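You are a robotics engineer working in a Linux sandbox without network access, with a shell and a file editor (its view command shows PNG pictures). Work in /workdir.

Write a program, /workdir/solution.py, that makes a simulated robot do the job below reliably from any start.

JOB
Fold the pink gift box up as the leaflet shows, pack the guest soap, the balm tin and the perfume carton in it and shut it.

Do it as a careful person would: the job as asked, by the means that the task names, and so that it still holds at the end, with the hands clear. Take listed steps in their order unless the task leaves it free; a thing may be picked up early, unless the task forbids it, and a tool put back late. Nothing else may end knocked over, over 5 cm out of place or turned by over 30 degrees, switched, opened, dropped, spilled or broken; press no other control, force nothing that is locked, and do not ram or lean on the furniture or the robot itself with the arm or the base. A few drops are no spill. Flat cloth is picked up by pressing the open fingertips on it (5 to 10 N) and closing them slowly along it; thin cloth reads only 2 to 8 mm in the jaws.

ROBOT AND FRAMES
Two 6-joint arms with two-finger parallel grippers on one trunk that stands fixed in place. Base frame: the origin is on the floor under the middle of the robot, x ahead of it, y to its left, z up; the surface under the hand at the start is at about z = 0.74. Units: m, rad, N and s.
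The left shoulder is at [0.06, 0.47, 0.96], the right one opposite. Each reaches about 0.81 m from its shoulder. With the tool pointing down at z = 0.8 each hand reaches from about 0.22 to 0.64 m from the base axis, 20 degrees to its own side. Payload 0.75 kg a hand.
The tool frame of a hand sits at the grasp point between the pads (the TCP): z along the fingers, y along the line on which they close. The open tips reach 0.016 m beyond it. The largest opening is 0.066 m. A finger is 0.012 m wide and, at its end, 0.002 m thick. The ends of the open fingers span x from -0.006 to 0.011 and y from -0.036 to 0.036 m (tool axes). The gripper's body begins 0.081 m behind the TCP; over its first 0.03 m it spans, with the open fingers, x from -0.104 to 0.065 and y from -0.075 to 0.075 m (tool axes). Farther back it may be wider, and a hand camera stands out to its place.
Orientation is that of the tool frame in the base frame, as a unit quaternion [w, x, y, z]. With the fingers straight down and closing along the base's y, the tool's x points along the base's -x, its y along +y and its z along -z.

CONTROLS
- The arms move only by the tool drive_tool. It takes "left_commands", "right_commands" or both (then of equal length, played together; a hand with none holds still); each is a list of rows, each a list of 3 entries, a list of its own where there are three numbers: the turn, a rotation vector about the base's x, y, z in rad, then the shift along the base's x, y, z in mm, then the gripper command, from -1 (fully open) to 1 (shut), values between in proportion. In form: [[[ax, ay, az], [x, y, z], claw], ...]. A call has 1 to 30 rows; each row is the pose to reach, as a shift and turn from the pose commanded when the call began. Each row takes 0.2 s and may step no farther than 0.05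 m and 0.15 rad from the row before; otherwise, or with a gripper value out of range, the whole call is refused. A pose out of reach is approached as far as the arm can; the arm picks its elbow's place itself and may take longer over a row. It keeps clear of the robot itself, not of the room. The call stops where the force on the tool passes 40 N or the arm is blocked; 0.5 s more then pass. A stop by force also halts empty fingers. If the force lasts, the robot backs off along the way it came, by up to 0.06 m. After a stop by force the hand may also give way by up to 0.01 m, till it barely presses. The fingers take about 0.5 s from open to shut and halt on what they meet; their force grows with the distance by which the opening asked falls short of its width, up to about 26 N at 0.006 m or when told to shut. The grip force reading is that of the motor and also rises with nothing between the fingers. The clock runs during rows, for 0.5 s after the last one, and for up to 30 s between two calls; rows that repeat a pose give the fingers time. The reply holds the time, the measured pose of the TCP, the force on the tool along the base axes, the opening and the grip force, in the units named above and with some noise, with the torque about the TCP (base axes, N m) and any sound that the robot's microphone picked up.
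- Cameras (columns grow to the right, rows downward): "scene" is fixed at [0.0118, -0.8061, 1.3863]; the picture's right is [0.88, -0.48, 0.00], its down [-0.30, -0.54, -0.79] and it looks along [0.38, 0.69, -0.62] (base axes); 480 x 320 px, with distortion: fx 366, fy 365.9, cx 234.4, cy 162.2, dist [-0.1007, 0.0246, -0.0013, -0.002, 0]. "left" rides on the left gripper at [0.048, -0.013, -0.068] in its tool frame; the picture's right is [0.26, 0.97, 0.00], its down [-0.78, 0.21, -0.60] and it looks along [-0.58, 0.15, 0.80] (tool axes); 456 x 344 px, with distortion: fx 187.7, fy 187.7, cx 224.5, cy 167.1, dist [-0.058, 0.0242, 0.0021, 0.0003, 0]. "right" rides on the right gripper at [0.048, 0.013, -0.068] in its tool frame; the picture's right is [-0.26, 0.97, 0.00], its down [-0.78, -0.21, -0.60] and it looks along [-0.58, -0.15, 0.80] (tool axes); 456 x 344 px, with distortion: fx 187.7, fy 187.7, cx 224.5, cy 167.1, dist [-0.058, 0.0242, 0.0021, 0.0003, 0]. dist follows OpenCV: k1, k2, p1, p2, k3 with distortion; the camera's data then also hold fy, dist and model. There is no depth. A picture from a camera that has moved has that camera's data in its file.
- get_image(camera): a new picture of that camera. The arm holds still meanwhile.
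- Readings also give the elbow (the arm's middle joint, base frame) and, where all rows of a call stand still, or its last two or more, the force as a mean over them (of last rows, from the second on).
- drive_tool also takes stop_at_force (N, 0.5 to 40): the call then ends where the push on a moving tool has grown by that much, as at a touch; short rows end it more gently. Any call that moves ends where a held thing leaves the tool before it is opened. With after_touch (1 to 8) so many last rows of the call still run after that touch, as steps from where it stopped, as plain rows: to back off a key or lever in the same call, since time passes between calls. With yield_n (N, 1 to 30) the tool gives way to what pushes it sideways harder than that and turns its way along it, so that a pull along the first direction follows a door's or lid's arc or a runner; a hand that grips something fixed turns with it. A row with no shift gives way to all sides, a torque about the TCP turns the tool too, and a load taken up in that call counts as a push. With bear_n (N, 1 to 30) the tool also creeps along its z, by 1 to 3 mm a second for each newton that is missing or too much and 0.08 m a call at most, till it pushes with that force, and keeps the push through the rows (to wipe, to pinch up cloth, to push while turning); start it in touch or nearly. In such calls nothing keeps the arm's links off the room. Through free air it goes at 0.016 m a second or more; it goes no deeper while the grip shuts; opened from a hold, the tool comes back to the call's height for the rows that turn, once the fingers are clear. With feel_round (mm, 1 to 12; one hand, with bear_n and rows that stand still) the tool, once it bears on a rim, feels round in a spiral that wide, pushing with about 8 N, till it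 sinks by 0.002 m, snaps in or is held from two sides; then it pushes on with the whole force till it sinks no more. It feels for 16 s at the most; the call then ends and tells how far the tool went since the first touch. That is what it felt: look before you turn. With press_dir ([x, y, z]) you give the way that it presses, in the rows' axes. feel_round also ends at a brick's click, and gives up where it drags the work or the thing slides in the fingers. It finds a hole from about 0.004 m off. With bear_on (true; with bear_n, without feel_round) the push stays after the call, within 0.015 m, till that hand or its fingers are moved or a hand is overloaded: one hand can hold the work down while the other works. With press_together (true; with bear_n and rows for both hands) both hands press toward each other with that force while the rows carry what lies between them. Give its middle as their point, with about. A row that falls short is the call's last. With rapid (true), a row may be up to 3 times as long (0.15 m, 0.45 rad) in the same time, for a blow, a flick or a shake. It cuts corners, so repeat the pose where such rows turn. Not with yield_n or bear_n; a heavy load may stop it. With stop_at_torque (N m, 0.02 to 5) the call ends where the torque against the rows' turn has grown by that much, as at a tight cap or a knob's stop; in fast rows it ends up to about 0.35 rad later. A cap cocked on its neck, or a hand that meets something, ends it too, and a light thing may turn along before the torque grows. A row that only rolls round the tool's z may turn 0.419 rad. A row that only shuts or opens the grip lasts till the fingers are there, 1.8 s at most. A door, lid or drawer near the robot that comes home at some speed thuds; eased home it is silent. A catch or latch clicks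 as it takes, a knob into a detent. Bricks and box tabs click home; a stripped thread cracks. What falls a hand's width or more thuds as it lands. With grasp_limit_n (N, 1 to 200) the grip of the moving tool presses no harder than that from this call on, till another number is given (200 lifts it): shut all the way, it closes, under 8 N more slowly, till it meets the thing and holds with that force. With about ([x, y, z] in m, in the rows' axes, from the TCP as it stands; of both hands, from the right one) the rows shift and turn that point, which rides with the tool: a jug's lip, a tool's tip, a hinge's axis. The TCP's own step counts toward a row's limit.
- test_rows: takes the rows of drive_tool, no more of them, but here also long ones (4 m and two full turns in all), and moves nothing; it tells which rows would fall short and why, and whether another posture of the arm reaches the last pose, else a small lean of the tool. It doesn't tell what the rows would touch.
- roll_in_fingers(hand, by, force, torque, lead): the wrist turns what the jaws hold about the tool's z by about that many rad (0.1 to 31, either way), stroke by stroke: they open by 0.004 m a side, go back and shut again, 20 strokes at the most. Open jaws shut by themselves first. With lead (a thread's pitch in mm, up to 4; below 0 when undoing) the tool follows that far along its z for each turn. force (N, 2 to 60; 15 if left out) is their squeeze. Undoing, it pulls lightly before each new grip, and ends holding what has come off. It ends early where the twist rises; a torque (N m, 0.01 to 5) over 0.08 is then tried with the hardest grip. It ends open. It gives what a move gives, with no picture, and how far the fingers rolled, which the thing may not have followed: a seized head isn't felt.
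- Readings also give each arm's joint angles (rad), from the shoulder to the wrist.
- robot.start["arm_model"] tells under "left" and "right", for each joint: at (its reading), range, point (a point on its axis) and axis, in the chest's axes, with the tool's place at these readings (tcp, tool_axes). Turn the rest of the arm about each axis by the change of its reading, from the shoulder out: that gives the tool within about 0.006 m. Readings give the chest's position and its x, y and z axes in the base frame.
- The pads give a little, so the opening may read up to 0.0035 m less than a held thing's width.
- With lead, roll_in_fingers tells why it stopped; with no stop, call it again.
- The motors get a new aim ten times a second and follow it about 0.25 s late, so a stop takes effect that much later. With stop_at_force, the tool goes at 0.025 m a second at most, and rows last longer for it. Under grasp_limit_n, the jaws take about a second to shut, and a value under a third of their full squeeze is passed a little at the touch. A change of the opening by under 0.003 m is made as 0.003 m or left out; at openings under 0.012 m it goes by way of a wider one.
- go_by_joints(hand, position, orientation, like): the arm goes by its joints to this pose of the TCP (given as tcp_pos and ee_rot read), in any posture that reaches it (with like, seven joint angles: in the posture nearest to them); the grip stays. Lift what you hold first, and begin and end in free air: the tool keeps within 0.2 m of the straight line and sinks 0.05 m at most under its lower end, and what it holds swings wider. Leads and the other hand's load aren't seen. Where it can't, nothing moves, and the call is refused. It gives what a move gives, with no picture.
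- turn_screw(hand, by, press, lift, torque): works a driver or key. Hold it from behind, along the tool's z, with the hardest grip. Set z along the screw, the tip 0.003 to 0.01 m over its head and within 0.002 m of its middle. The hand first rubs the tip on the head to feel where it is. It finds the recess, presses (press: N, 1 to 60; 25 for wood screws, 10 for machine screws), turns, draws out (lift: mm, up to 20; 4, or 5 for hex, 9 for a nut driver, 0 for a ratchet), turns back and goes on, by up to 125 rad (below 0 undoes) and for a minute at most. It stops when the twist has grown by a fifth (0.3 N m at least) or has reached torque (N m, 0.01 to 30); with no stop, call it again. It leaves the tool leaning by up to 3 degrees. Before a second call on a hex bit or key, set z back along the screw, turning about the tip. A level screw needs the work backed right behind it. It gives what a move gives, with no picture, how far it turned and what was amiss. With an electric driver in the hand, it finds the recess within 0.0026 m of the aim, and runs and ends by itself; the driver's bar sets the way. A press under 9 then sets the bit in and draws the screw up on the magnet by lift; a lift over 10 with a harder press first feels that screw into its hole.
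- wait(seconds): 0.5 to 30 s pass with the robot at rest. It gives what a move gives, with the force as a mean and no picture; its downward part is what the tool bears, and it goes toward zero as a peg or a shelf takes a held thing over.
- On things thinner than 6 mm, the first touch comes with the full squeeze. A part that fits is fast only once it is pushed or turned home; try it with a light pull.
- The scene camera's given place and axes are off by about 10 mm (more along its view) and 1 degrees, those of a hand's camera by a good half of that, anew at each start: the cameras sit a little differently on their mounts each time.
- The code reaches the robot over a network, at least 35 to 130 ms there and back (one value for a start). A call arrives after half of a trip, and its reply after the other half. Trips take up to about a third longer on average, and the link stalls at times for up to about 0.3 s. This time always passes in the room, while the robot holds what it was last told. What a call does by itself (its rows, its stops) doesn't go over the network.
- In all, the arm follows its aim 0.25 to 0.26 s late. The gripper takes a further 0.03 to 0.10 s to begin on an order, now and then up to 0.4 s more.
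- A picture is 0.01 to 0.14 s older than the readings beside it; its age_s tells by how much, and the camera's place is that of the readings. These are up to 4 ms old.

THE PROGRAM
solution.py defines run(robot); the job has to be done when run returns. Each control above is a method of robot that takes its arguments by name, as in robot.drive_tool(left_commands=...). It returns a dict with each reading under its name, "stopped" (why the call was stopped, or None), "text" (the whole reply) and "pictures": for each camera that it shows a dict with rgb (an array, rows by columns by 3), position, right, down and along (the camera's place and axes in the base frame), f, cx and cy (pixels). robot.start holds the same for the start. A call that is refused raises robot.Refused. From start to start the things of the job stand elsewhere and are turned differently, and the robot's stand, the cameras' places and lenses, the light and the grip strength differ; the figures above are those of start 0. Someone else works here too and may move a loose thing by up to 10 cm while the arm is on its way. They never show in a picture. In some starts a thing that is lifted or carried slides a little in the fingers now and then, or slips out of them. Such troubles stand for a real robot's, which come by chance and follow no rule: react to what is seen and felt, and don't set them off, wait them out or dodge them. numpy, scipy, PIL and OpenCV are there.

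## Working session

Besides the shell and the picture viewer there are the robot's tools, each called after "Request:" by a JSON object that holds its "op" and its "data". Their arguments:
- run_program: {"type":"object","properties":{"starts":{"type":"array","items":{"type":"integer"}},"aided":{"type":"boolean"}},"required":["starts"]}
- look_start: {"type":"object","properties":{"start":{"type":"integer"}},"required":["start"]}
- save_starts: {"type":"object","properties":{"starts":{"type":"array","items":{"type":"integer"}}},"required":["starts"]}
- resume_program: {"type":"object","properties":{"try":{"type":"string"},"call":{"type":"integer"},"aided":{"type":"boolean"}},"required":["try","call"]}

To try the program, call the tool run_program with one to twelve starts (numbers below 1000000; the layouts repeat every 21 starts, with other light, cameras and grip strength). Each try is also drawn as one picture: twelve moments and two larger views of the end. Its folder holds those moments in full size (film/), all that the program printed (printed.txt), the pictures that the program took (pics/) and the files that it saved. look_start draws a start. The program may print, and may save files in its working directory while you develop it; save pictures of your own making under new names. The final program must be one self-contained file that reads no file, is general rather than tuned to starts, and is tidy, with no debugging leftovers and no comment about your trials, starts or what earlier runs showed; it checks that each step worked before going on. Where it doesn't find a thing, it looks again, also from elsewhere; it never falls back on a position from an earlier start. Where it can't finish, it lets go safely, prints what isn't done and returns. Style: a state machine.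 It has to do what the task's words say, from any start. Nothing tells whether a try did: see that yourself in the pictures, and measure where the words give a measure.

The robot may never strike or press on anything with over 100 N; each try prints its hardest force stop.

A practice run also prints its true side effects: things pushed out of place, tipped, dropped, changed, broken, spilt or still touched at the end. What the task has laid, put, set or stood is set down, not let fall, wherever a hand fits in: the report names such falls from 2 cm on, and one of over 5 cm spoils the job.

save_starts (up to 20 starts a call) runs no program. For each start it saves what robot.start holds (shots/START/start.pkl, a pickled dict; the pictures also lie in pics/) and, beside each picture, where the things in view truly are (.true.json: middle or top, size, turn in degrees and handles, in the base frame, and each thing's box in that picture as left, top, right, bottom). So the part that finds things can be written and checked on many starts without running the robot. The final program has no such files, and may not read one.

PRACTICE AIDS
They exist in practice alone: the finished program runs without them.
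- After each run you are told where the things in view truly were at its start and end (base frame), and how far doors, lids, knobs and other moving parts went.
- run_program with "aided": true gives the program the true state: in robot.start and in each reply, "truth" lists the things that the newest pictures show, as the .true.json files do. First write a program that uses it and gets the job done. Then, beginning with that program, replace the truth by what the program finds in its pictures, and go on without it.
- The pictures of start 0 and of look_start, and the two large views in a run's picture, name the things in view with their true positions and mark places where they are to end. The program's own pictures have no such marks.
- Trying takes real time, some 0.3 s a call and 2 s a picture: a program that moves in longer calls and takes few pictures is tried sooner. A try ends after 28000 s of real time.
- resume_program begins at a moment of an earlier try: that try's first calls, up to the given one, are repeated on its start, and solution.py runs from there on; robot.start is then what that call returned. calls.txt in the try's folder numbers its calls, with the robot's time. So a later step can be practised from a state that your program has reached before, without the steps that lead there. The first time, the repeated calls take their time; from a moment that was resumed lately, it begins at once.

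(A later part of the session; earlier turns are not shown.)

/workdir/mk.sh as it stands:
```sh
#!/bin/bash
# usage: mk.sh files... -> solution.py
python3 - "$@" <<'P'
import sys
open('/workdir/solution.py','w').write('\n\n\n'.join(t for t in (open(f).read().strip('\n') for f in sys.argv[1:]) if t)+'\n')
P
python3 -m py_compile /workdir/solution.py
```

View /workdir/view/ends75.png

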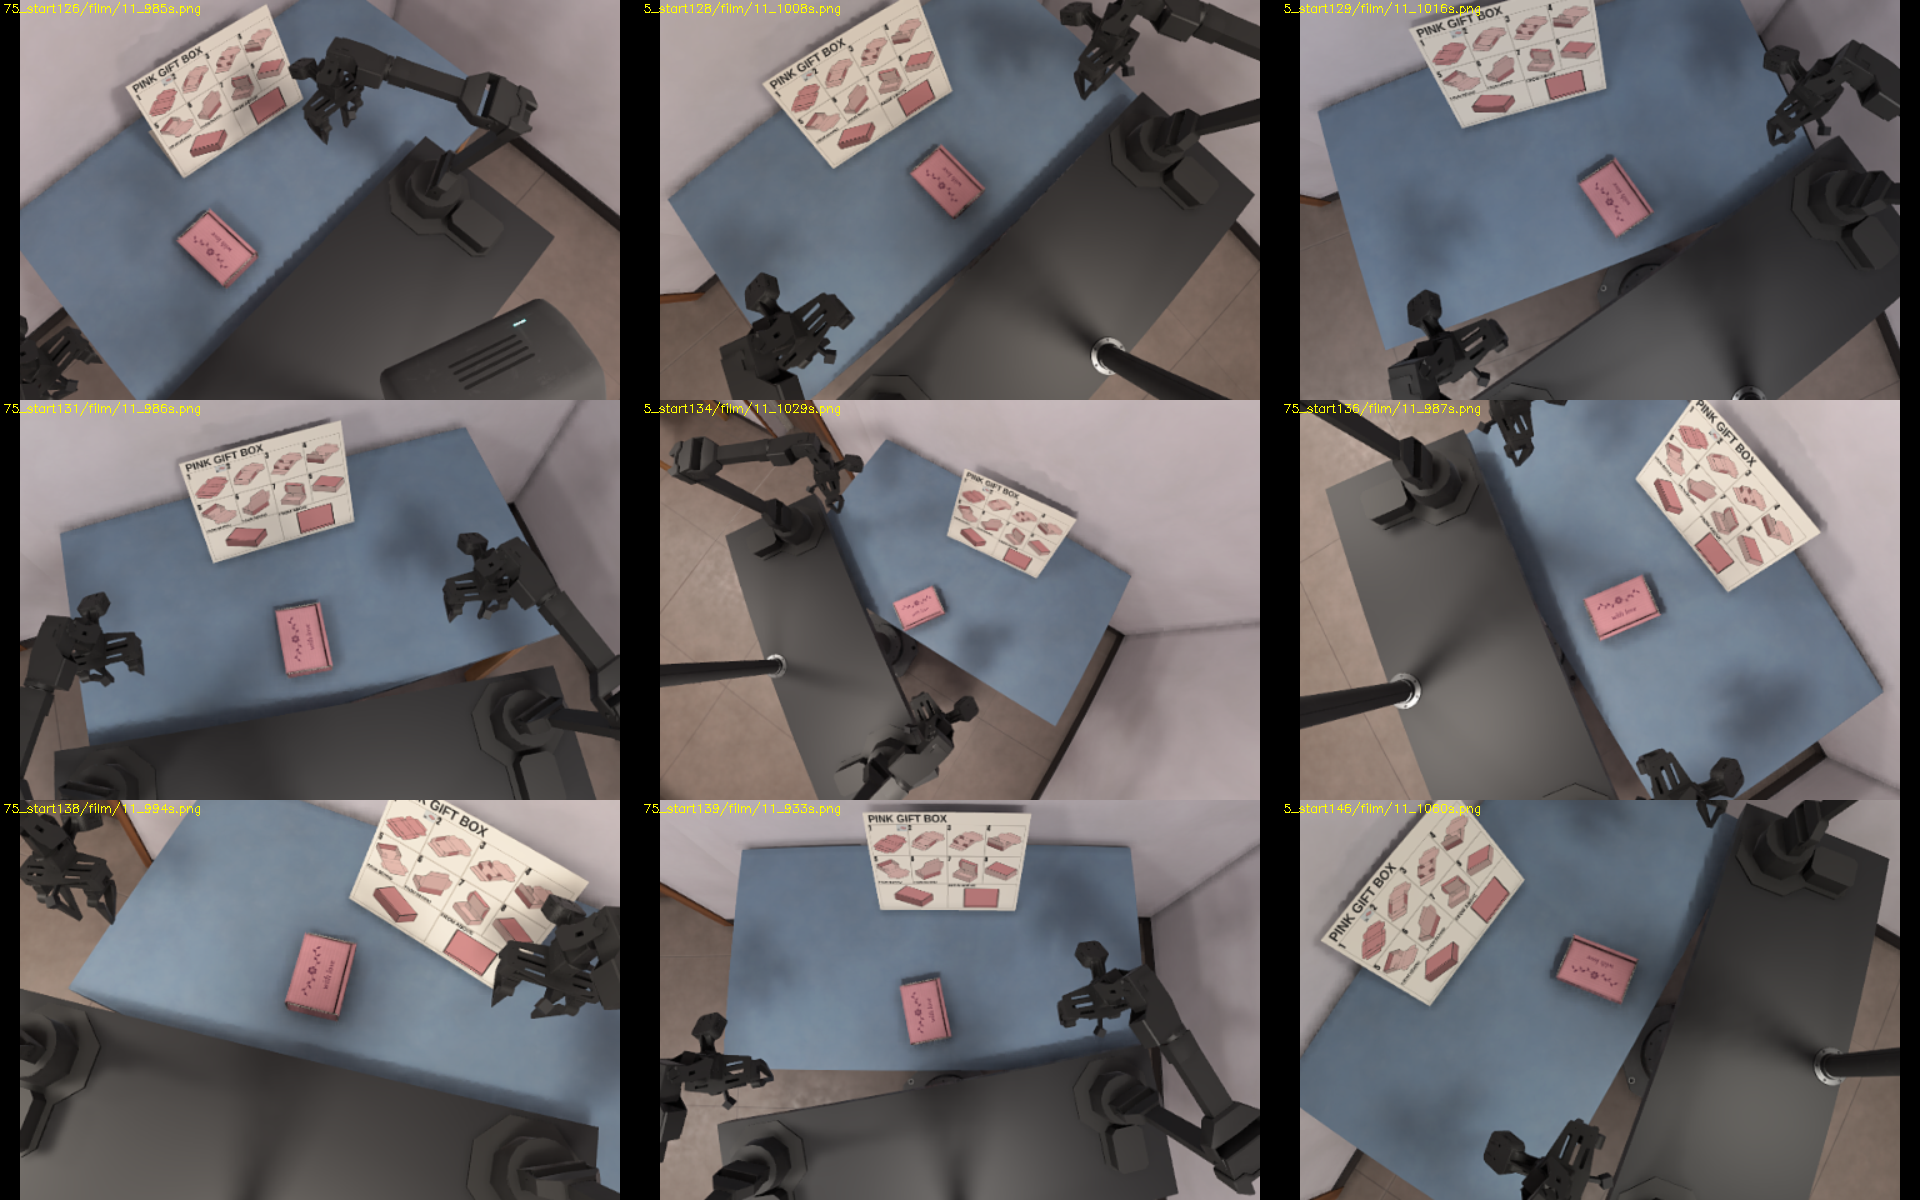

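```bash
cd /workdir && rm -rf src_075 && cp -r src src_075 && ./mk.sh src/*.py && cp solution.py sol_075.py && awk 'length>100' solution.py | wc -l && python3 -m pyflakes solution.py 2>&1 | head; grep -nE "open\(|pickle|truth|import " solution.py; cat src/30_vision.py
```

```text
0
python3.13: No module named pyflakes
7:from collections import Counter, namedtuple
8:from contextlib import suppress
9:from itertools import product
10:from typing import NamedTuple
12:import cv2
13:import numpy as np
14:from numpy.linalg import norm
15:from scipy.ndimage import map_coordinates
16:from scipy.spatial import ConvexHull, cKDTree
17:from scipy.spatial.transform import Rotation
# ---------------------------------------------------------------- seeing

# The table top as a grid of cells.
CELL = 4
GROUND = np.stack(np.meshgrid(np.arange(100., 900, CELL), np.arange(-760., 760, CELL), 0,
                              indexing="ij"), -1)[:, :, 0]
# The least share of a gift's pixels, glare aside, that have its colour.
OWN_COLOUR = {SOAP: 0.62, TIN: 0.35, CARTON: 0.45}


def camera_pose(picture):
    """The camera's place and axes as the picture's data give them."""
    u, _, vt = np.linalg.svd(V(picture["right"], picture["down"], picture["along"]).T)
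    return 1000 * V(*picture["position"]) - TABLE, u @ vt


def grown(mask, size):
    """The mask widened by size pixels, or narrowed if size is negative."""
    disc = cv2.getStructuringElement(cv2.MORPH_ELLIPSE, (2 * abs(size) + 1,) * 2)
    return (cv2.dilate if size > 0 else cv2.erode)(mask.astype(np.uint8), disc) > 0


def filled(mask):
    """The mask without its holes and its thin lines."""
    solid = np.uint8(grown(grown(mask, -1), 1))
    outlines = cv2.findContours(solid, cv2.RETR_EXTERNAL, cv2.CHAIN_APPROX_SIMPLE)[0]
    cv2.drawContours(solid, outlines, -1, 1, -1)
    return solid > 0


def table_colour(colours, usual):
    """The table's colour in a picture: that of the bluest pixels, or of those as blue as usual."""
    red, blue, light = colours
    blueness = np.where(light > 3.8, blue - red, -1)
    typical = np.percentile(blueness, 97) if usual is None else usual[1] - usual[0]
    bluish = blueness > typical - 0.16
    return np.median(colours[:, bluish], 1) if bluish.sum() > 1500 else usual


class View:
    """An undistorted picture, its camera and its pixels sorted by colour."""

    def __init__(self, picture, arm=None, usual_cast=None):
        self.arm = arm
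        if arm:
            self.joints, self.width = arm.joints, arm.width
        self.eye, self.axes = arm.eye(arm.joints) if arm else camera_pose(picture)
        self.focus = V(picture["f"], picture.get("fy", picture["f"]))
        self.centre = V(picture["cx"], picture["cy"])
        lens = np.c_[np.r_[np.diag(self.focus), [[0, 0]]], np.r_[self.centre, 1]]
        rgb = cv2.undistort(np.float32(picture["rgb"]), lens, V(*picture.get("dist", [0] * 5)))
        self.shape = rgb.shape[:2]

        # Colours count relative to the blue table's, which cancels the camera's cast.
        smooth = cv2.GaussianBlur(rgb, (0, 0), 0.8)
        self.glare = smooth.max(2) > 240
        r, g, b = cv2.split(np.log(smooth + 4))
        colours = np.array([r - g, b - g, g])
        self.cast = table_colour(colours, usual_cast)
        red, blue, light = colours - self.cast[:, None, None]
        self.table = ((red - blue < np.minimum(0.15, 0.22 + 0.15 * light)) & (light > -1.1)
                      & (red < 0.13))
        rosy = red + 0.08 * (smooth[..., 0] > 250)      # a clipped red is redder than it shows
        self.pink = ((rosy > 0.27 - 0.15 * np.minimum(light, 0)) & (light > -0.8)
                     & (rosy + 2 * blue > 0.06) & (rosy - 2 * blue > 0.36))
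        self.pale = ~self.table & ~self.pink & (light > -0.1)
        olive = (blue < -0.17) & (red + 0.2 * blue < 0.095) & (light > -0.5)
        golden = (blue < -0.3) & (red > 0.17) & (light > -1)
        cream = filled(self.pale | olive | golden)
        self.gifts = {SOAP: (blue < -0.08) & (red < 0.14), TIN: (blue < -0.12) & (red > 0.14),
                      CARTON: (red > 0.4) & (red - 2 * blue < 0.36) & (light < 0)}
        purple = filled(grown(grown(self.gifts[CARTON], 2), -2))
        self.blobs = {SOAP: cream, TIN: cream, CARTON: purple}
        sharp = cv2.GaussianBlur(rgb, (0, 0), 0.6)
        self.grey = sharp.mean(2)
        self.redness = sharp[..., 0] - np.exp(self.cast[0]) * sharp[..., 1]

    def pixels(self, points, error=np.zeros(6)):
        """Where the points show, with the camera turned and shifted by error."""
        turn = rot(np.radians(error[:3]))
        return self.project((points - self.eye - error[3:]) @ turn @ self.axes)

    def project(self, points):
        return points[..., :2] / np.maximum(points[..., 2:], 5) * self.focus + self.centre

    def hit(self, pixels, height):
        """Where the rays through the pixels come down to a height."""
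        rays = ((pixels - self.centre) / self.focus) @ self.axes[:, :2].T + self.axes[:, 2]
        return self.eye + rays * (height - self.eye[2]) / np.minimum(rays[..., 2:], -1e-3)

    def correct(self, error):
        self.eye, self.axes = self.eye + error[3:], rot(np.radians(error[:3])) @ self.axes

    def cover(self, solids, zoom=1, error=np.zeros(6)):
        """The pixels that convex solids, given by their corners, cover."""
        mask = np.zeros(np.multiply(self.shape, zoom), np.uint8)
        corners = np.int32(16 * ((self.pixels(np.vstack(solids), error) + 0.5) * zoom - 0.5))
        for part in np.split(corners, np.cumsum([len(solid) for solid in solids[:-1]], dtype=int)):
            cv2.fillConvexPoly(mask, cv2.convexHull(part), 1, shift=4)
        return mask.view(bool)

    def support(self, solids, good, bad):
        """How many more good pixels than bad ones the solids cover."""
        mask = self.cover(solids)
        return np.count_nonzero(mask & good) - np.count_nonzero(mask & bad)

    def from_above(self, image, height=0):
        """An image's values on the grid of the table, for things of that height."""
        at = np.float32(self.pixels(GROUND + height * UP))
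        return cv2.remap(np.float32(image), at, None, cv2.INTER_LINEAR)


def sample(image, pixels, order=1):
    return map_coordinates(image, [pixels[..., 1], pixels[..., 0]], order=order)


def across(project, points, along, outward):
    """The pixels of edge points and the unit vectors there that lead out across the edge."""
    pixels = project(points)
    normals = unit(project(points + 0.1 * along) - pixels)[:, ::-1] * V(1, -1)
    side = np.sum(normals * (project(points + 0.1 * outward) - pixels), 1, keepdims=True)
    return pixels, np.where(side < 0, -normals, normals)


def find_edges(image, inside, outside, pixels, normals, reach):
    """Where along each normal the image falls from an inside pixel to an outside one."""
    steps = np.arange(-reach - 3, reach + 3.1, 0.5)
    line = pixels[:, None] + steps[:, None] * normals[:, None]
    values = sample(image, line)
    fall = values[:, 4:-6] - values[:, 6:-4]
    before, here, after = fall[:, :-2], fall[:, 1:-1], fall[:, 2:]
    merit = (here * (here >= before) * (here > after) / (1 + (steps[6:-6] / reach) ** 2)
             * sample(inside, line[:, 2:-10], 0) * sample(outside, line[:, 12:], 0))
    best = np.arange(len(line)), merit.argmax(1)
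    found = merit[best] > 2
    vertex = 0.25 * (before - after) / (before + after - 2 * here - 1e-6)
    shift = steps[6:-6][best[1]] + vertex[best]
    return found, (pixels + shift[:, None] * normals)[found], normals[found]


def climb(score, x, steps, halvings=3):
    """Raise score(x) by trying steps along each coordinate, ever shorter ones."""
    best, moves = score(x), np.diag(np.asarray(steps, float))
    for _ in range(halvings):
        before = -np.inf
        while best > before:
            before = best
            for move in np.r_[moves, -moves]:
                value = score(x + move)
                if value > best:
                    best, x = value, x + move
        moves = moves / 2
    return best, x


def refine(errors, x, prior, spread, scale, noise):
    """One robust Gauss-Newton step; values with no spread stay as they are."""
    free = spread > 0
    e = errors(x)
    J = np.transpose([(errors(x + 1e-3 * d) - e) / 1e-3 for d in np.diag(spread)[free]])
    away, step = (x - prior)[free] / spread[free], np.zeros(free.sum())
    for _ in range(6):
        weighted = J.T / (1 + ((e + J @ step) / scale) ** 2) / noise ** 2
        step = -np.linalg.solve(weighted @ J + np.eye(len(step)), weighted @ e + away)
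    return x + step @ np.diag(spread)[free]


def outline_marks(view, box, error, reach):
    """Match the model's outline with the edges between card and table in a view."""
    points, turns = box.edges()
    along, face = np.einsum("nij,nj->ni", turns, EDGE_ALONG), turns[..., 2]
    pixels, normals = across(lambda p: view.pixels(p, error), points, along, np.cross(along, face))
    free = ~sample(view.cover(box.polygons(), 3, error), (pixels + normals + 0.5) * 3 - 0.5, 0)
    # The outline runs along the outer face of upright card and along the top of level card.
    outer = np.sign(np.sum((view.pixels(points + face, error) - pixels) * normals, 1))
    depth = CARD / 2 * outer * (1 - face[:, 2] ** 2) + 1.1 * face[:, 2] * np.abs(face[:, 2])
    pixels = view.pixels(points + depth[:, None] * face, error)
    found, pixels, normals = find_edges(view.redness, view.pink, view.table,
                                        pixels[free], normals[free], reach)
    index = np.flatnonzero(free)[found]
    return index, depth[index, None], pixels, normals


def fit_outline(views, box, spread, camera_spread, reaches):
    """Fit the box and the cameras to the outline: the box, the cameras' errors, the matches."""
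    size = len(box.values)
    x = prior = np.r_[box.values, np.zeros(6 * len(views))]
    spread = np.r_[spread, np.tile(np.repeat(camera_spread, 3), len(views))]

    def errors(x):
        (points, turns), cameras = Box(x[:size]).edges(), x[size:].reshape(-1, 6)
        return np.concatenate([
            np.sum((view.pixels(points[i] + depth * turns[i, :, 2], error) - pixels) * normals, 1)
            for view, error, (i, depth, pixels, normals) in zip(views, cameras, marks)])

    for reach in reaches:
        marks = [outline_marks(view, Box(x[:size]), error, reach)
                 for view, error in zip(views, x[size:].reshape(-1, 6))]
        x = refine(errors, x, prior, spread, reach / 3, reach * 0.7)
    return Box(x[:size]), x[size:].reshape(-1, 6), np.count_nonzero(np.abs(errors(x)) < 1)


def find_blank(views):
    """The flat blank's rough place, from its shape alone."""
    votes = sum(view.from_above(1.0 * view.pink - view.table - view.pale) for view in views)
    best = -np.inf, None
    for yaw in range(-180, 180, 6):
        shape = np.zeros((129, 129), np.float32)
        for corners in Box((0, 0, yaw)).polygons():
            cv2.fillPoly(shape, [np.int32(corners[:, 1::-1] / CELL + 64.5)], 1)
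        match = cv2.filter2D(votes, -1, shape, borderType=cv2.BORDER_CONSTANT)
        if match.max() > best[0]:
            best = match.max(), GROUND.reshape(-1, 3)[match.argmax()] + V(0, 0, yaw)
    return Box(best[1])


def locate_camera(view, blank):
    """Put the view's camera where the flat blank shows it to be; tell if that worked."""
    seen = climb(lambda place: view.support(Box(place).polygons(), view.pink, view.table),
                 blank.place, (24, 24, 6))[1]
    turn = Rz(blank.place[2] - seen[2])
    view.eye = turn @ (view.eye - seen * V(1, 1, 0)) + blank.place * V(1, 1, 0)
    view.axes = turn @ view.axes
    camera_spread = (4, 20) if view.arm else (1, 15)
    _, errors, matches = fit_outline([view], blank, 0 * blank.values, camera_spread,
                                     (18, 12, 8, 5, 3, 2, 2))
    view.correct(errors[0])
    return matches > 90 and misfit([view], blank) < 0.02


def misfit(views, box, leaflet=None):
    """The share of the model's pixels in which the views contradict it."""
    wrong = right = 0
    for view in views:
        mask = view.cover(box.polygons())
        pink = view.pink if leaflet is None else view.pink & ~view.cover([placed(LEAFLET, leaflet)])
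        labels = cv2.connectedComponents(np.uint8(grown(pink, -1)))[1]
        card = np.isin(labels, labels[mask]) & (labels > 0)
        wrong += np.count_nonzero(grown(mask, -2) & view.table | card & ~grown(mask, 2))
        right += np.count_nonzero(mask & view.pink)
    return (wrong + 10) / (right + 10)


def measure_box(views, box, unsure, search=False):
    """Fit the box to the views; of the creases, only the unsure ones may have changed much."""
    def score(values):
        polygons = Box(values).polygons()
        return sum(view.support(polygons, view.pink, view.table) for view in views)

    def slide(values, shifts):
        def score_at(place):
            return score(np.r_[place, values[3:]])

        place = max((values[:3] + shift for shift in shifts), key=score_at)
        return np.r_[climb(score_at, place, (12, 12, 4))[1], values[3:]]

    far = product(range(-120, 121, 30), range(-120, 121, 30), range(-45, 46, 15))
    values = slide(box.values, far if search else [ZERO])
    spread = np.r_[30, 30, 10, np.full(len(PANELS) - 1, 2.0)]
    for index in (PANEL_INDEX[name] + 2 for name in unsure):
        tries = np.tile(values, (17, 1))
        tries[1:, index] = np.arange(0, 121, 8)
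        values = max(tries, key=lambda v: score(v) - 2 * abs(v[index] - box.values[index]))
        spread[index] = 15
    fitted = fit_outline(views, Box(slide(values, [ZERO])), spread, (0.15, 0.7), (8, 5, 3, 2, 2))[0]
    return Box(np.where(spread > 2, fitted.values, box.values))


def finger_edges(arm, width):
    """Points on the fingers' outline in the tool frame, with the way along and out."""
    edges = []
    for s, (back, front, tip, slope, flare) in ((arm.side, (-2.37, 7.44, 17.25, 0.102, 0.249)),
                                                (-arm.side, (-2.48, 7.29, 17.75, 0.203, 0.199))):
        corner, outer = V(back, s * width / 2, tip), V(front, s * (width / 2 + 2), tip)
        for start, along, outward, distances in (
                (corner, V(-slope, 0, -1), V(-1, 0, 0), np.arange(2, 40, 3)),
                (corner, V(1, 0, 0), UP, np.linspace(2, 8, 6)),
                (outer, V(0.27, s * flare, -1), V(1, s, 0), np.arange(4, 32, 2.5))):
            edges += [(start + d * along, along, outward) for d in distances]
    return np.array(edges).transpose(1, 0, 2)


def finger_errors(arm, views, reach):
    """Find the fingers' outline; gives a function that tells how far a camera mount misses it."""
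    def project(points, error=arm.mount_error):
        eye, axes = arm.eye_in_hand(error)
        return views[0].project((points - eye) @ axes)

    marks = []
    for view in views:
        points, along, outward = finger_edges(arm, view.width)
        behind = view.table | view.pink | view.pale
        dark = view.grey < 0.6 * np.median(view.grey[behind])
        found, pixels, normals = find_edges(-view.grey, dark, behind & ~dark,
                                            *across(project, points, along, outward), reach)
        marks.append((points[found], pixels, normals))
    points, pixels, normals = map(np.vstack, zip(*marks))
    return lambda error: np.sum((project(points, error) - pixels) * normals, 1)


OFFSET_SPREAD = np.radians([0.9, 0.7, 0.7, 2.5, 2, 2.5])
MOUNT_SPREAD = V(0.6, 0.6, 0.6, 4, 4, 4)


def fit_mount(arm, views):
    """Find how the camera sits on the hand from where the fingers show."""
    for reach in (24, 16, 10, 6, 4, 3):
        arm.mount_error = refine(finger_errors(arm, views, reach), arm.mount_error, 0,
                                 MOUNT_SPREAD, reach / 3, reach)


def fit_arms(arms, sightings):
    """Fit the joints' offsets and the cameras' mounts to where the cameras were found.

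    sightings holds a list for each place that the blank has had, the present one last:
    the views with their cameras' poses in the box frame. Gives the blank and the typical miss.
    """
    fingers = [finger_errors(arm, [view for group in sightings for view, _, _ in group
                                   if view.arm is arm][-6:], 3) for arm in arms]

    def misses(x):
        for arm, values in zip(arms, x[:24].reshape(2, 12)):
            arm.offset, arm.mount_error = values[:6], values[6:]
        out = []
        for group, place in zip(sightings, x[24:].reshape(-1, 3)):
            for view, eye, axes in group:
                p, R = view.arm.eye(view.joints)
                ahead = placed(V(eye + 130 * axes[:, 2]), place)[0] - p - 130 * R[:, 2]
                out.append(np.r_[3 * np.degrees(rotvec(Rz(place[2]) @ axes @ R.T)), ahead])
        return np.ravel(out)

    def errors(x):
        return np.concatenate([misses(x)] + [f(arm.mount_error) for f, arm in zip(fingers, arms)])

    def place_from(view, eye, axes):
        p, R = view.arm.eye(view.joints)
        turn = R @ axes.T
        return V(*(p - turn @ eye)[:2], np.degrees(np.arctan2(turn[1, 0], turn[0, 0])))

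    places = np.ravel([place_from(*group[0]) for group in sightings])
    x = np.r_[np.ravel([(arm.offset, arm.mount_error) for arm in arms]), places]
    spread = np.r_[np.tile(np.r_[OFFSET_SPREAD, MOUNT_SPREAD], 2), [200] * len(places)]
    for scale in (30, 10, 4, 2, 2):
        x = refine(errors, x, np.r_[np.zeros(24), places], spread, scale, 1)
    return Box(x[-3:]), np.percentile(np.abs(misses(x)), 80)


def find_leaflet(views, blank, room):
    """The leaflet's place, from the part of the table that it hides; None if there is none."""
    classes = []
    for view in views:
        spots = view.hit(np.dstack(np.indices(view.shape)[::-1]), 0)
        printed = view.pale | view.pink & ~view.cover(blank.polygons())
        classes.append((view, printed & (room.on_table(spots) > 0)))

    def score(place):
        return sum(view.support([placed(LEAFLET, place)], printed, view.table)
                   for view, printed in classes)

    guesses = np.array(list(product(range(480, 800, 60), range(-400, 401, 100), (-35, 0, 35))))
    support, place = climb(score, max(guesses, key=score), (32, 32, 12), 5)
    return place if support > 3000 else None


def find_table(views):
    """The table top as far as it has been seen: rows (a, b, c) of a x + b y + c < 0."""
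    seen = np.zeros(GROUND.shape[:2], bool)
    for view in views:
        steep = norm(GROUND - view.eye, axis=2) < 2.6 * view.eye[2]
        seen |= steep & grown(view.from_above(grown(view.table, -1)) > 0.5, -4)
    return ConvexHull(GROUND[grown(seen, 4)][:, :2]).equations


def fit_gift(views, gift, place):
    """Fit a gift's outline near a place: how well it fits (up to 1) and its place."""
    classes = [(view, view.blobs[gift], ~view.blobs[gift] & (view.table | view.pink))
               for view in views]
    corners = gift_corners(gift)

    def score(place):
        return sum(view.support([placed(corners, place)], good, bad) for view, good, bad in classes)

    starts = [place + V(0, 0, turn) for turn in ((0,) if gift is TIN else (0, 45, 90, 135))]
    fits = [climb(score, start, (8, 8, 12), 5) for start in starts]
    support, place = max(fits, key=lambda fit: fit[0])
    area = sum(np.count_nonzero(view.cover([placed(corners, place)])) for view in views)
    return support / (area + 20), place


def find_gift(views, gift, room, likeness=0.58):
    """The place of the blob on the table that is most like the gift, if any is like it enough."""
    best = likeness, None
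    for view in views:
        count, labels, stats, middles = cv2.connectedComponentsWithStats(np.uint8(view.blobs[gift]))
        own = np.bincount(labels[view.gifts[gift] & ~view.glare], minlength=count)
        shares = own / (np.bincount(labels[~view.glare], minlength=count) + 1)
        for area, share, middle in zip(stats[1:, 4], shares[1:], middles[1:]):
            if area < 60 or share < OWN_COLOUR[gift]:
                continue
            place = view.hit(middle, gift.height / 2)
            size = np.count_nonzero(view.cover([placed(gift_corners(gift), place)]))
            if room.free(place) > 0 and 0.5 * size < area < 1.6 * size:
                quality, place = fit_gift([view], gift, place)
                mask = view.cover([placed(gift_corners(gift), place)])
                around = (view.table | view.pink)[grown(mask, 4) & ~grown(mask, 2)]
                quality -= (1 - around.mean()) / 2 + norm(place[:2] - view.eye[:2]) / 4000
                if quality > best[0]:
                    best = quality, place
    return best[1]
```

Request:
{"op": "run_program", "data": {"starts": [200,201,202,203,204,205,206,207,208,209,210,211]}}

```text
start 200: the program ran to its end; ended at 996 s after 494 calls; force stops 0; side effects: none; picture: runs/076_start200/film.png
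truly, at the start (base frame, m): pink gift box middle [0.414, -0.12, 0.741], turned -56.0 degrees; guest soap middle [0.321, 0.024, 0.749], turned 132.0 degrees; pink gift box inside top [0.415, -0.119, 0.743], turned -56.0 degrees; balm tin middle [0.455, 0.135, 0.749], turned 161.0 degrees; perfume carton middle [0.522, -0.318, 0.75], turned 24.0 degrees; pink gift box inner wall middle [0.31, -0.19, 0.741], turned to -0.0 degrees (shut 90.0, open 0.0); pink gift box wall top middle [0.33, -0.177, 0.741], turned to -0.0 degrees (shut 90.0, open 0.0); pink gift box right front ear middle [0.408, -0.253, 0.741], turned to -0.0 degrees (shut 90.0, open 0.0); pink gift box front wall middle [0.35, -0.164, 0.741], turned to -0.0 degrees (shut 90.0, open 0.0); pink gift box left side middle [0.354, -0.031, 0.741], turned to 0.0 degrees (shut 90.0, open 0.0); pink gift box left front ear middle [0.288, -0.076, 0.741], turned to -0.0 degrees (shut 90.0, open 0.0); pink gift box right side middle [0.474, -0.209, 0.741], turned to 0.0 degrees (shut 90.0, open 0.0); pink gift box left back ear middle [0.417, 0.011, 0.741], turned to 0.0 degrees (shut 90.0, open 0.0); pink gift box left lid wing middle [0.485, 0.045, 0.741], turned to 0.0 degrees (shut 90.0, open 0.0); pink gift box right back ear middle [0.537, -0.166, 0.741], turned to 0.0 degrees (shut 90.0, open 0.0); pink gift box back wall middle [0.478, -0.077, 0.741], turned to -0.0 degrees (shut 90.0, open 0.0)
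truly, at the end (base frame, m): pink gift box inside top [0.369, -0.015, 0.743], turned 0.0 degrees; pink gift box wall top middle [0.369, -0.071, 0.782], turned to 95.0 degrees (shut 90.0, open 0.0); pink gift box front wall middle [0.369, -0.074, 0.762], turned to 89.3 degrees (shut 90.0, open 0.0); pink gift box inner wall middle [0.369, -0.067, 0.762], turned to 84.0 degrees (shut 90.0, open 0.0); pink gift box back wall middle [0.368, 0.041, 0.762], turned to 87.2 degrees (shut 90.0, open 0.0); pink gift box left side middle [0.282, -0.017, 0.762], turned to 89.8 degrees (shut 90.0, open 0.0); pink gift box left lid wing middle [0.287, -0.012, 0.765], turned to 90.3 degrees (shut 90.0, open 0.0); pink gift box lid middle [0.369, -0.01, 0.78], turned to 96.0 degrees (shut 90.0, open 0.0)
truly, parts that move: pink gift box inner wall turns from 90 (shut) to 0 (open) degrees: -0 at the start, -1 to 107.1 on the way, 84 at the end; pink gift box wall top turns from 90 (shut) to 0 (open) degrees: -0 at the start, -0 to 139.7 on the way, 95 at the end; pink gift box right front ear turns from 90 (shut) to 0 (open) degrees: -0 at the start, -6.5 to 145.6 on the way, 89.5 at the end; pink gift box front wall turns from 90 (shut) to 0 (open) degrees: -0 at the start, -0.1 to 90.6 on the way, 89.3 at the end; pink gift box left side turns from 90 (shut) to 0 (open) degrees: 0 at the start, 0 to 138.2 on the way, 89.8 at the end; pink gift box left front ear turns from 90 (shut) to 0 (open) degrees: -0 at the start, -5.8 to 144 on the way, 89.5 at the end; pink gift box right side turns from 90 (shut) to 0 (open) degrees: 0 at the start, 0 to 138.7 on the way, 89.8 at the end; pink gift box left back ear turns from 90 (shut) to 0 (open) degrees: 0 at the start, -5.7 to 172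 on the way, 89.3 at the end
Trouble at 'clear': the balm tin isn't in the fingers
The box is folded, packed and shut.

start 201: the program ran to its end; ended at 970 s after 481 calls; force stops 0; side effects: none; picture: runs/076_start201/film.png
truly, at the start (base frame, m): pink gift box middle [0.299, -0.116, 0.741], turned -103.0 degrees; guest soap middle [0.307, 0.126, 0.749], turned -177.0 degrees; pink gift box inside top [0.3, -0.116, 0.743], turned -103.0 degrees; balm tin middle [0.4, 0.122, 0.749], turned -118.0 degrees; perfume carton middle [0.282, -0.335, 0.75], turned 27.0 degrees; pink gift box right lid wing middle [0.424, -0.245, 0.741], turned to 0.0 degrees (shut 90.0, open 0.0); pink gift box right back ear middle [0.348, -0.237, 0.741], turned to 0.0 degrees (shut 90.0, open 0.0); gift box leaflet middle [0.613, -0.26, 0.873], turned -113.0 degrees; pink gift box right side middle [0.274, -0.22, 0.741], turned to 0.0 degrees (shut 90.0, open 0.0); pink gift box lid middle [0.444, -0.15, 0.741], turned to -0.0 degrees (shut 90.0, open 0.0); pink gift box left front ear middle [0.246, 0.007, 0.741], turned to -0.0 degrees (shut 90.0, open 0.0); pink gift box lid flap middle [0.51, -0.166, 0.741], turned to 0.0 degrees (shut 90.0, open 0.0); pink gift box back wall middle [0.374, -0.133, 0.741], turned to -0.0 degrees (shut 90.0, open 0.0); pink gift box left side middle [0.323, -0.011, 0.741], turned to 0.0 degrees (shut 90.0, open 0.0); pink gift box left back ear middle [0.398, -0.029, 0.741], turned to 0.0 degrees (shut 90.0, open 0.0); pink gift box front wall middle [0.223, -0.098, 0.741], turned to -0.0 degrees (shut 90.0, open 0.0)
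truly, at the end (base frame, m): pink gift box inside top [0.374, -0.012, 0.743], turned -1.0 degrees; pink gift box wall top middle [0.373, -0.067, 0.782], turned to 95.0 degrees (shut 90.0, open 0.0); gift box leaflet middle [0.613, -0.26, 0.873], turned -113.0 degrees; pink gift box front wall middle [0.373, -0.07, 0.762], turned to 89.3 degrees (shut 90.0, open 0.0); pink gift box inner wall middle [0.373, -0.063, 0.762], turned to 84.0 degrees (shut 90.0, open 0.0); pink gift box back wall middle [0.375, 0.044, 0.762], turned to 87.3 degrees (shut 90.0, open 0.0); pink gift box left side middle [0.287, -0.012, 0.762], turned to 89.9 degrees (shut 90.0, open 0.0); pink gift box lid middle [0.374, -0.007, 0.78], turned to 95.8 degrees (shut 90.0, open 0.0); pink gift box left lid wing middle [0.292, -0.007, 0.765], turned to 90.4 degrees (shut 90.0, open 0.0)
truly, parts that move: pink gift box right lid wing turns from 90 (shut) to 0 (open) degrees: 0 at the start, 0 to 172 on the way, 90.4 at the end; pink gift box right back ear turns from 90 (shut) to 0 (open) degrees: 0 at the start, -4.5 to 172 on the way, 98.5 at the end; pink gift box right side turns from 90 (shut) to 0 (open) degrees: 0 at the start, 0 to 137.7 on the way, 89.8 at the end; pink gift box lid turns from 90 (shut) to 0 (open) degrees: -0 at the start, -2 to 95.8 on the way, 95.8 at the end; pink gift box left front ear turns from 90 (shut) to 0 (open) degrees: -0 at the start, -6.4 to 144.6 on the way, 89.5 at the end; pink gift box lid flap turns from 90 (shut) to 0 (open) degrees: 0 at the start, 0 to 125.1 on the way, 83.7 at the end; pink gift box back wall turns from 90 (shut) to 0 (open) degrees: -0 at the start, -0.7 to 91 on the way, 87.3 at the end; pink gift box left side turns from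 90 (shut) to 0 (open) degrees: 0 at the start, 0 to 138.6 on the way, 89.9 at the end
The box is folded, packed and shut.

start 202: the program ran to its end; ended at 297 s after 155 calls; force stops 0; side effects: none; picture: runs/076_start202/film.png
truly, at the start (base frame, m): pink gift box middle [0.314, -0.008, 0.741], turned -85.0 degrees; guest soap middle [0.447, 0.28, 0.749], turned -50.0 degrees; pink gift box inside top [0.316, -0.008, 0.743], turned -85.0 degrees; balm tin middle [0.615, 0.125, 0.749], turned 126.0 degrees; perfume carton middle [0.336, -0.278, 0.75], turned -123.0 degrees; pink gift box right side middle [0.323, -0.114, 0.741], turned to 0.0 degrees (shut 90.0, open 0.0); pink gift box left back ear middle [0.381, 0.105, 0.741], turned to 0.0 degrees (shut 90.0, open 0.0); pink gift box right back ear middle [0.399, -0.108, 0.741], turned to 0.0 degrees (shut 90.0, open 0.0); pink gift box right front ear middle [0.245, -0.121, 0.741], turned to -0.0 degrees (shut 90.0, open 0.0); pink gift box left lid wing middle [0.457, 0.102, 0.741], turned to 0.0 degrees (shut 90.0, open 0.0); pink gift box left side middle [0.305, 0.099, 0.741], turned to 0.0 degrees (shut 90.0, open 0.0); pink gift box right lid wing middle [0.473, -0.091, 0.741], turned to 0.0 degrees (shut 90.0, open 0.0); pink gift box back wall middle [0.391, -0.001, 0.741], turned to -0.0 degrees (shut 90.0, open 0.0); pink gift box front wall middle [0.237, -0.014, 0.741], turned to -0.0 degrees (shut 90.0, open 0.0); pink gift box left front ear middle [0.226, 0.092, 0.741], turned to -0.0 degrees (shut 90.0, open 0.0); pink gift box wall top middle [0.213, -0.016, 0.741], turned to -0.0 degrees (shut 90.0, open 0.0)
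truly, at the end (base frame, m): pink gift box middle [0.371, 0.001, 0.742], turned -78.0 degrees; guest soap middle [0.522, 0.324, 0.749], turned -88.0 degrees; pink gift box inside top [0.373, 0.002, 0.743], turned -78.0 degrees; balm tin middle [0.659, 0.084, 0.749], turned 141.0 degrees; perfume carton middle [0.336, -0.278, 0.75], turned -123.0 degrees; pink gift box right front ear middle [0.317, -0.12, 0.742], turned to 0.0 degrees (shut 90.0, open 0.0); pink gift box left side middle [0.348, 0.106, 0.742], turned to 0.0 degrees (shut 90.0, open 0.0); pink gift box right side middle [0.394, -0.103, 0.742], turned to -0.0 degrees (shut 90.0, open 0.0); pink gift box left front ear middle [0.271, 0.089, 0.742], turned to 0.0 degrees (shut 90.0, open 0.0); pink gift box left back ear middle [0.423, 0.122, 0.742], turned to 0.0 degrees (shut 90.0, open 0.0); pink gift box right back ear middle [0.468, -0.087, 0.742], turned to 0.0 degrees (shut 90.0, open 0.0); pink gift box left lid wing middle [0.498, 0.128, 0.742], turned to 0.0 degrees (shut 90.0, open 0.0)
truly, parts that move: pink gift box right side turns from 90 (shut) to 0 (open) degrees: 0 at the start, 0 to 0 on the way, -0 at the end; pink gift box left back ear turns from 90 (shut) to 0 (open) degrees: 0 at the start, 0 to 0 on the way, 0 at the end; pink gift box right back ear turns from 90 (shut) to 0 (open) degrees: 0 at the start, 0 to 0.2 on the way, 0 at the end; pink gift box right front ear turns from 90 (shut) to 0 (open) degrees: -0 at the start, -0 to -0 on the way, 0 at the end; pink gift box left lid wing turns from 90 (shut) to 0 (open) degrees: 0 at the start, 0 to 0 on the way, 0 at the end; pink gift box left side turns from 90 (shut) to 0 (open) degrees: 0 at the start, 0 to 0 on the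 way, 0 at the end; pink gift box right lid wing turns from 90 (shut) to 0 (open) degrees: 0 at the start, 0 to 0 on the way, 0 at the end; pink gift box back wall turns from 90 (shut) to 0 (open) degrees: -0 at the start, -0 to -0 on the way, 0 at the end
Trouble at 'clear': the balm tin isn't in the fingers
Trouble at 'clear': the balm tin isn't in the fingers
Trouble at 'clear': the balm tin isn't in the fingers
Trouble at 'clear': the balm tin isn't in the fingers
Trouble at 'clear': the left hand can't reach [634.  79.  23.]
Gave up: 7 tries failed at sliding the flat box into place. Not done: folding the box, packing the guest soap, packing the perfume carton, packing the balm tin, shutting the lid.

start 203: the program ran to its end; ended at 1065 s after 528 calls; force stops 0; side effects: none; picture: runs/076_start203/film.png
truly, at the start (base frame, m): pink gift box middle [0.42, -0.063, 0.741], turned 161.0 degrees; guest soap middle [0.231, 0.039, 0.749], turned -166.0 degrees; pink gift box inside top [0.419, -0.065, 0.743], turned 161.0 degrees; balm tin middle [0.286, 0.112, 0.749], turned -3.0 degrees; perfume carton middle [0.533, -0.25, 0.75], turned -52.0 degrees; pink gift box right front ear middle [0.344, 0.046, 0.741], turned to -0.0 degrees (shut 90.0, open 0.0); pink gift box right side middle [0.318, -0.028, 0.741], turned to 0.0 degrees (shut 90.0, open 0.0); pink gift box inner wall middle [0.46, 0.055, 0.741], turned to 0.0 degrees (shut 90.0, open 0.0); pink gift box lid middle [0.371, -0.204, 0.741], turned to 0.0 degrees (shut 90.0, open 0.0); pink gift box wall top middle [0.452, 0.032, 0.741], turned to -0.0 degrees (shut 90.0, open 0.0); pink gift box lid flap middle [0.349, -0.268, 0.741], turned to 0.0 degrees (shut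 90.0, open 0.0); pink gift box front wall middle [0.445, 0.01, 0.741], turned to -0.0 degrees (shut 90.0, open 0.0); pink gift box right lid wing middle [0.279, -0.175, 0.741], turned to 0.0 degrees (shut 90.0, open 0.0); pink gift box back wall middle [0.394, -0.136, 0.741], turned to -0.0 degrees (shut 90.0, open 0.0); pink gift box left lid wing middle [0.462, -0.238, 0.741], turned to 0.0 degrees (shut 90.0, open 0.0); pink gift box right back ear middle [0.294, -0.101, 0.741], turned to 0.0 degrees (shut 90.0, open 0.0)
truly, at the end (base frame, m): pink gift box middle [0.379, -0.058, 0.741], turned 8.0 degrees; pink gift box inside top [0.379, -0.056, 0.743], turned 8.0 degrees; pink gift box wall top middle [0.386, -0.111, 0.782], turned to 94.9 degrees (shut 90.0, open 0.0); pink gift box front wall middle [0.387, -0.114, 0.762], turned to 89.3 degrees (shut 90.0, open 0.0); pink gift box inner wall middle [0.386, -0.107, 0.762], turned to 84.1 degrees (shut 90.0, open 0.0); pink gift box lid flap middle [0.385, -0.103, 0.761], turned to 83.7 degrees (shut 90.0, open 0.0); pink gift box left side middle [0.293, -0.069, 0.762], turned to 89.9 degrees (shut 90.0, open 0.0); pink gift box left lid wing middle [0.297, -0.064, 0.765], turned to 90.6 degrees (shut 90.0, open 0.0); pink gift box lid middle [0.378, -0.051, 0.78], turned to 95.7 degrees (shut 90.0, open 0.0)
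truly, parts that move: pink gift box right front ear turns from 90 (shut) to 0 (open) degrees: -0 at the start, -4.6 to 145.8 on the way, 89.5 at the end; pink gift box right side turns from 90 (shut) to 0 (open) degrees: 0 at the start, 0 to 137.8 on the way, 89.8 at the end; pink gift box inner wall turns from 90 (shut) to 0 (open) degrees: 0 at the start, 0 to 107.7 on the way, 84.1 at the end; pink gift box lid turns from 90 (shut) to 0 (open) degrees: 0 at the start, -2 to 96 on the way, 95.7 at the end; pink gift box wall top turns from 90 (shut) to 0 (open) degrees: -0 at the start, -0 to 134.9 on the way, 94.9 at the end; pink gift box lid flap turns from 90 (shut) to 0 (open) degrees: 0 at the start, 0 to 125.1 on the way, 83.7 at the end; pink gift box front wall turns from 90 (shut) to 0 (open) degrees: -0 at the start, -0.1 to 90.6 on the way, 89.3 at the end; pink gift box right lid wing turns from 90 (shut) to 0 (open) degrees: 0 at the start, 0 to 172 on the way, 90.7 at the end
Trouble at 'pack': the perfume carton isn't in the fingers
The box is folded, packed and shut.

start 204: the program ran to its end; ended at 984 s after 472 calls; force stops 0; side effects: none; picture: runs/076_start204/film.png
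truly, at the start (base frame, m): pink gift box middle [0.321, 0.021, 0.741], turned -122.0 degrees; guest soap middle [0.553, 0.141, 0.749], turned 117.0 degrees; pink gift box inside top [0.323, 0.02, 0.743], turned -122.0 degrees; balm tin middle [0.454, 0.204, 0.749], turned -22.0 degrees; perfume carton middle [0.463, -0.25, 0.75], turned -110.0 degrees; pink gift box left front ear middle [0.311, 0.154, 0.741], turned to -0.0 degrees (shut 90.0, open 0.0); pink gift box left side middle [0.378, 0.112, 0.741], turned to 0.0 degrees (shut 90.0, open 0.0); pink gift box front wall middle [0.256, 0.062, 0.741], turned to -0.0 degrees (shut 90.0, open 0.0); pink gift box wall top middle [0.235, 0.075, 0.741], turned to -0.0 degrees (shut 90.0, open 0.0); pink gift box right back ear middle [0.33, -0.11, 0.741], turned to 0.0 degrees (shut 90.0, open 0.0); pink gift box inner wall middle [0.215, 0.087, 0.741], turned to 0.0 degrees (shut 90.0, open 0.0); pink gift box left back ear middle [0.443, 0.072, 0.741], turned to 0.0 degrees (shut 90.0, open 0.0); pink gift box right lid wing middle [0.4, -0.141, 0.741], turned to 0.0 degrees (shut 90.0, open 0.0); pink gift box right side middle [0.265, -0.07, 0.741], turned to 0.0 degrees (shut 90.0, open 0.0); pink gift box back wall middle [0.387, -0.019, 0.741], turned to -0.0 degrees (shut 90.0, open 0.0); pink gift box lid middle [0.448, -0.057, 0.741], turned to -0.0 degrees (shut 90.0, open 0.0)
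truly, at the end (base frame, m): pink gift box middle [0.377, -0.021, 0.742], turned -2.0 degrees; pink gift box inside top [0.377, -0.019, 0.743], turned -2.0 degrees; pink gift box wall top middle [0.375, -0.075, 0.782], turned to 95.1 degrees (shut 90.0, open 0.0); pink gift box front wall middle [0.375, -0.078, 0.762], turned to 89.3 degrees (shut 90.0, open 0.0); pink gift box inner wall middle [0.375, -0.071, 0.762], turned to 83.9 degrees (shut 90.0, open 0.0); pink gift box lid flap middle [0.375, -0.066, 0.76], turned to 83.0 degrees (shut 90.0, open 0.0); pink gift box back wall middle [0.378, 0.037, 0.762], turned to 87.2 degrees (shut 90.0, open 0.0); pink gift box left side middle [0.29, -0.019, 0.762], turned to 89.9 degrees (shut 90.0, open 0.0); pink gift box left lid wing middle [0.295, -0.013, 0.764], turned to 91.1 degrees (shut 90.0, open 0.0); pink gift box lid middle [0.377, -0.014, 0.779], turned to 96.3 degrees (shut 90.0, open 0.0)
truly, parts that move: pink gift box left front ear turns from 90 (shut) to 0 (open) degrees: -0 at the start, -5.9 to 143.3 on the way, 89.5 at the end; pink gift box left side turns from 90 (shut) to 0 (open) degrees: 0 at the start, 0 to 138.5 on the way, 89.9 at the end; pink gift box front wall turns from 90 (shut) to 0 (open) degrees: -0 at the start, -0.2 to 90.4 on the way, 89.3 at the end; pink gift box wall top turns from 90 (shut) to 0 (open) degrees: -0 at the start, -0 to 136.7 on the way, 95.1 at the end; pink gift box right back ear turns from 90 (shut) to 0 (open) degrees: 0 at the start, -6.3 to 172 on the way, 90 at the end; pink gift box inner wall turns from 90 (shut) to 0 (open) degrees: 0 at the start, 0 to 106.5 on the way, 83.9 at the end; pink gift box left back ear turns from 90 (shut) to 0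 (open) degrees: 0 at the start, -5.9 to 172 on the way, 89.9 at the end; pink gift box right lid wing turns from 90 (shut) to 0 (open) degrees: 0 at the start, 0 to 172 on the way, 90 at the end
The box is folded, packed and shut.

start 205: the program ran to its end; ended at 1014 s after 496 calls; force stops 0; side effects: none; picture: runs/076_start205/film.png
truly, at the start (base frame, m): pink gift box middle [0.46, 0.015, 0.741], turned 86.0 degrees; guest soap middle [0.478, 0.206, 0.749], turned 34.0 degrees; pink gift box inside top [0.458, 0.015, 0.743], turned 86.0 degrees; balm tin middle [0.574, 0.204, 0.749], turned 158.0 degrees; perfume carton middle [0.318, -0.183, 0.75], turned 90.0 degrees; pink gift box left back ear middle [0.376, -0.087, 0.741], turned to 0.0 degrees (shut 90.0, open 0.0); pink gift box left lid wing middle [0.302, -0.072, 0.741], turned to 0.0 degrees (shut 90.0, open 0.0); pink gift box right back ear middle [0.391, 0.126, 0.741], turned to 0.0 degrees (shut 90.0, open 0.0); pink gift box right side middle [0.467, 0.122, 0.741], turned to 0.0 degrees (shut 90.0, open 0.0); pink gift box left side middle [0.453, -0.092, 0.741], turned to 0.0 degrees (shut 90.0, open 0.0); pink gift box back wall middle [0.383, 0.02, 0.741], turned to -0.0 degrees (shut 90.0, open 0.0); pink gift box lid middle [0.311, 0.025, 0.741], turned to -0.0 degrees (shut 90.0, open 0.0); pink gift box right lid wing middle [0.315, 0.122, 0.741], turned to 0.0 degrees (shut 90.0, open 0.0); pink gift box lid flap middle [0.244, 0.029, 0.741], turned to -0.0 degrees (shut 90.0, open 0.0); pink gift box right front ear middle [0.546, 0.116, 0.741], turned to -0.0 degrees (shut 90.0, open 0.0); pink gift box left front ear middle [0.531, -0.098,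 0.741], turned to -0.0 degrees (shut 90.0, open 0.0)
truly, at the end (base frame, m): pink gift box inside top [0.391, -0.032, 0.743], turned -1.0 degrees; pink gift box wall top middle [0.39, -0.087, 0.782], turned to 95.0 degrees (shut 90.0, open 0.0); pink gift box front wall middle [0.39, -0.091, 0.762], turned to 89.3 degrees (shut 90.0, open 0.0); pink gift box inner wall middle [0.39, -0.084, 0.762], turned to 84.0 degrees (shut 90.0, open 0.0); pink gift box left side middle [0.305, -0.032, 0.762], turned to 89.9 degrees (shut 90.0, open 0.0); pink gift box left lid wing middle [0.31, -0.027, 0.764], turned to 90.9 degrees (shut 90.0, open 0.0); pink gift box lid middle [0.391, -0.027, 0.779], turned to 96.4 degrees (shut 90.0, open 0.0)
truly, parts that move: pink gift box left back ear turns from 90 (shut) to 0 (open) degrees: 0 at the start, -7.5 to 172 on the way, 90.2 at the end; pink gift box left lid wing turns from 90 (shut) to 0 (open) degrees: 0 at the start, 0 to 172 on the way, 90.9 at the end; pink gift box right back ear turns from 90 (shut) to 0 (open) degrees: 0 at the start, -5.5 to 172 on the way, 90.2 at the end; pink gift box right side turns from 90 (shut) to 0 (open) degrees: 0 at the start, 0 to 138.2 on the way, 90.3 at the end; pink gift box left side turns from 90 (shut) to 0 (open) degrees: 0 at the start, 0 to 139.5 on the way, 89.9 at the end; pink gift box back wall turns from 90 (shut) to 0 (open) degrees: -0 at the start, -1 to 91.1 on the way, 87.3 at the end; pink gift box lid turns from 90 (shut) to 0 (open) degrees: -0 at the start, -2 to 96.4 on the way, 96.4 at the end; pink gift box right lid wing turns from 90 (shut) to 0 (open) degrees: 0 at the start, 0 to 172 on the way, 91.6 at the end
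The box is folded, packed and shut.

start 206: the program ran to its end; ended at 993 s after 489 calls; force stops 0; side effects: none; picture: runs/076_start206/film.png
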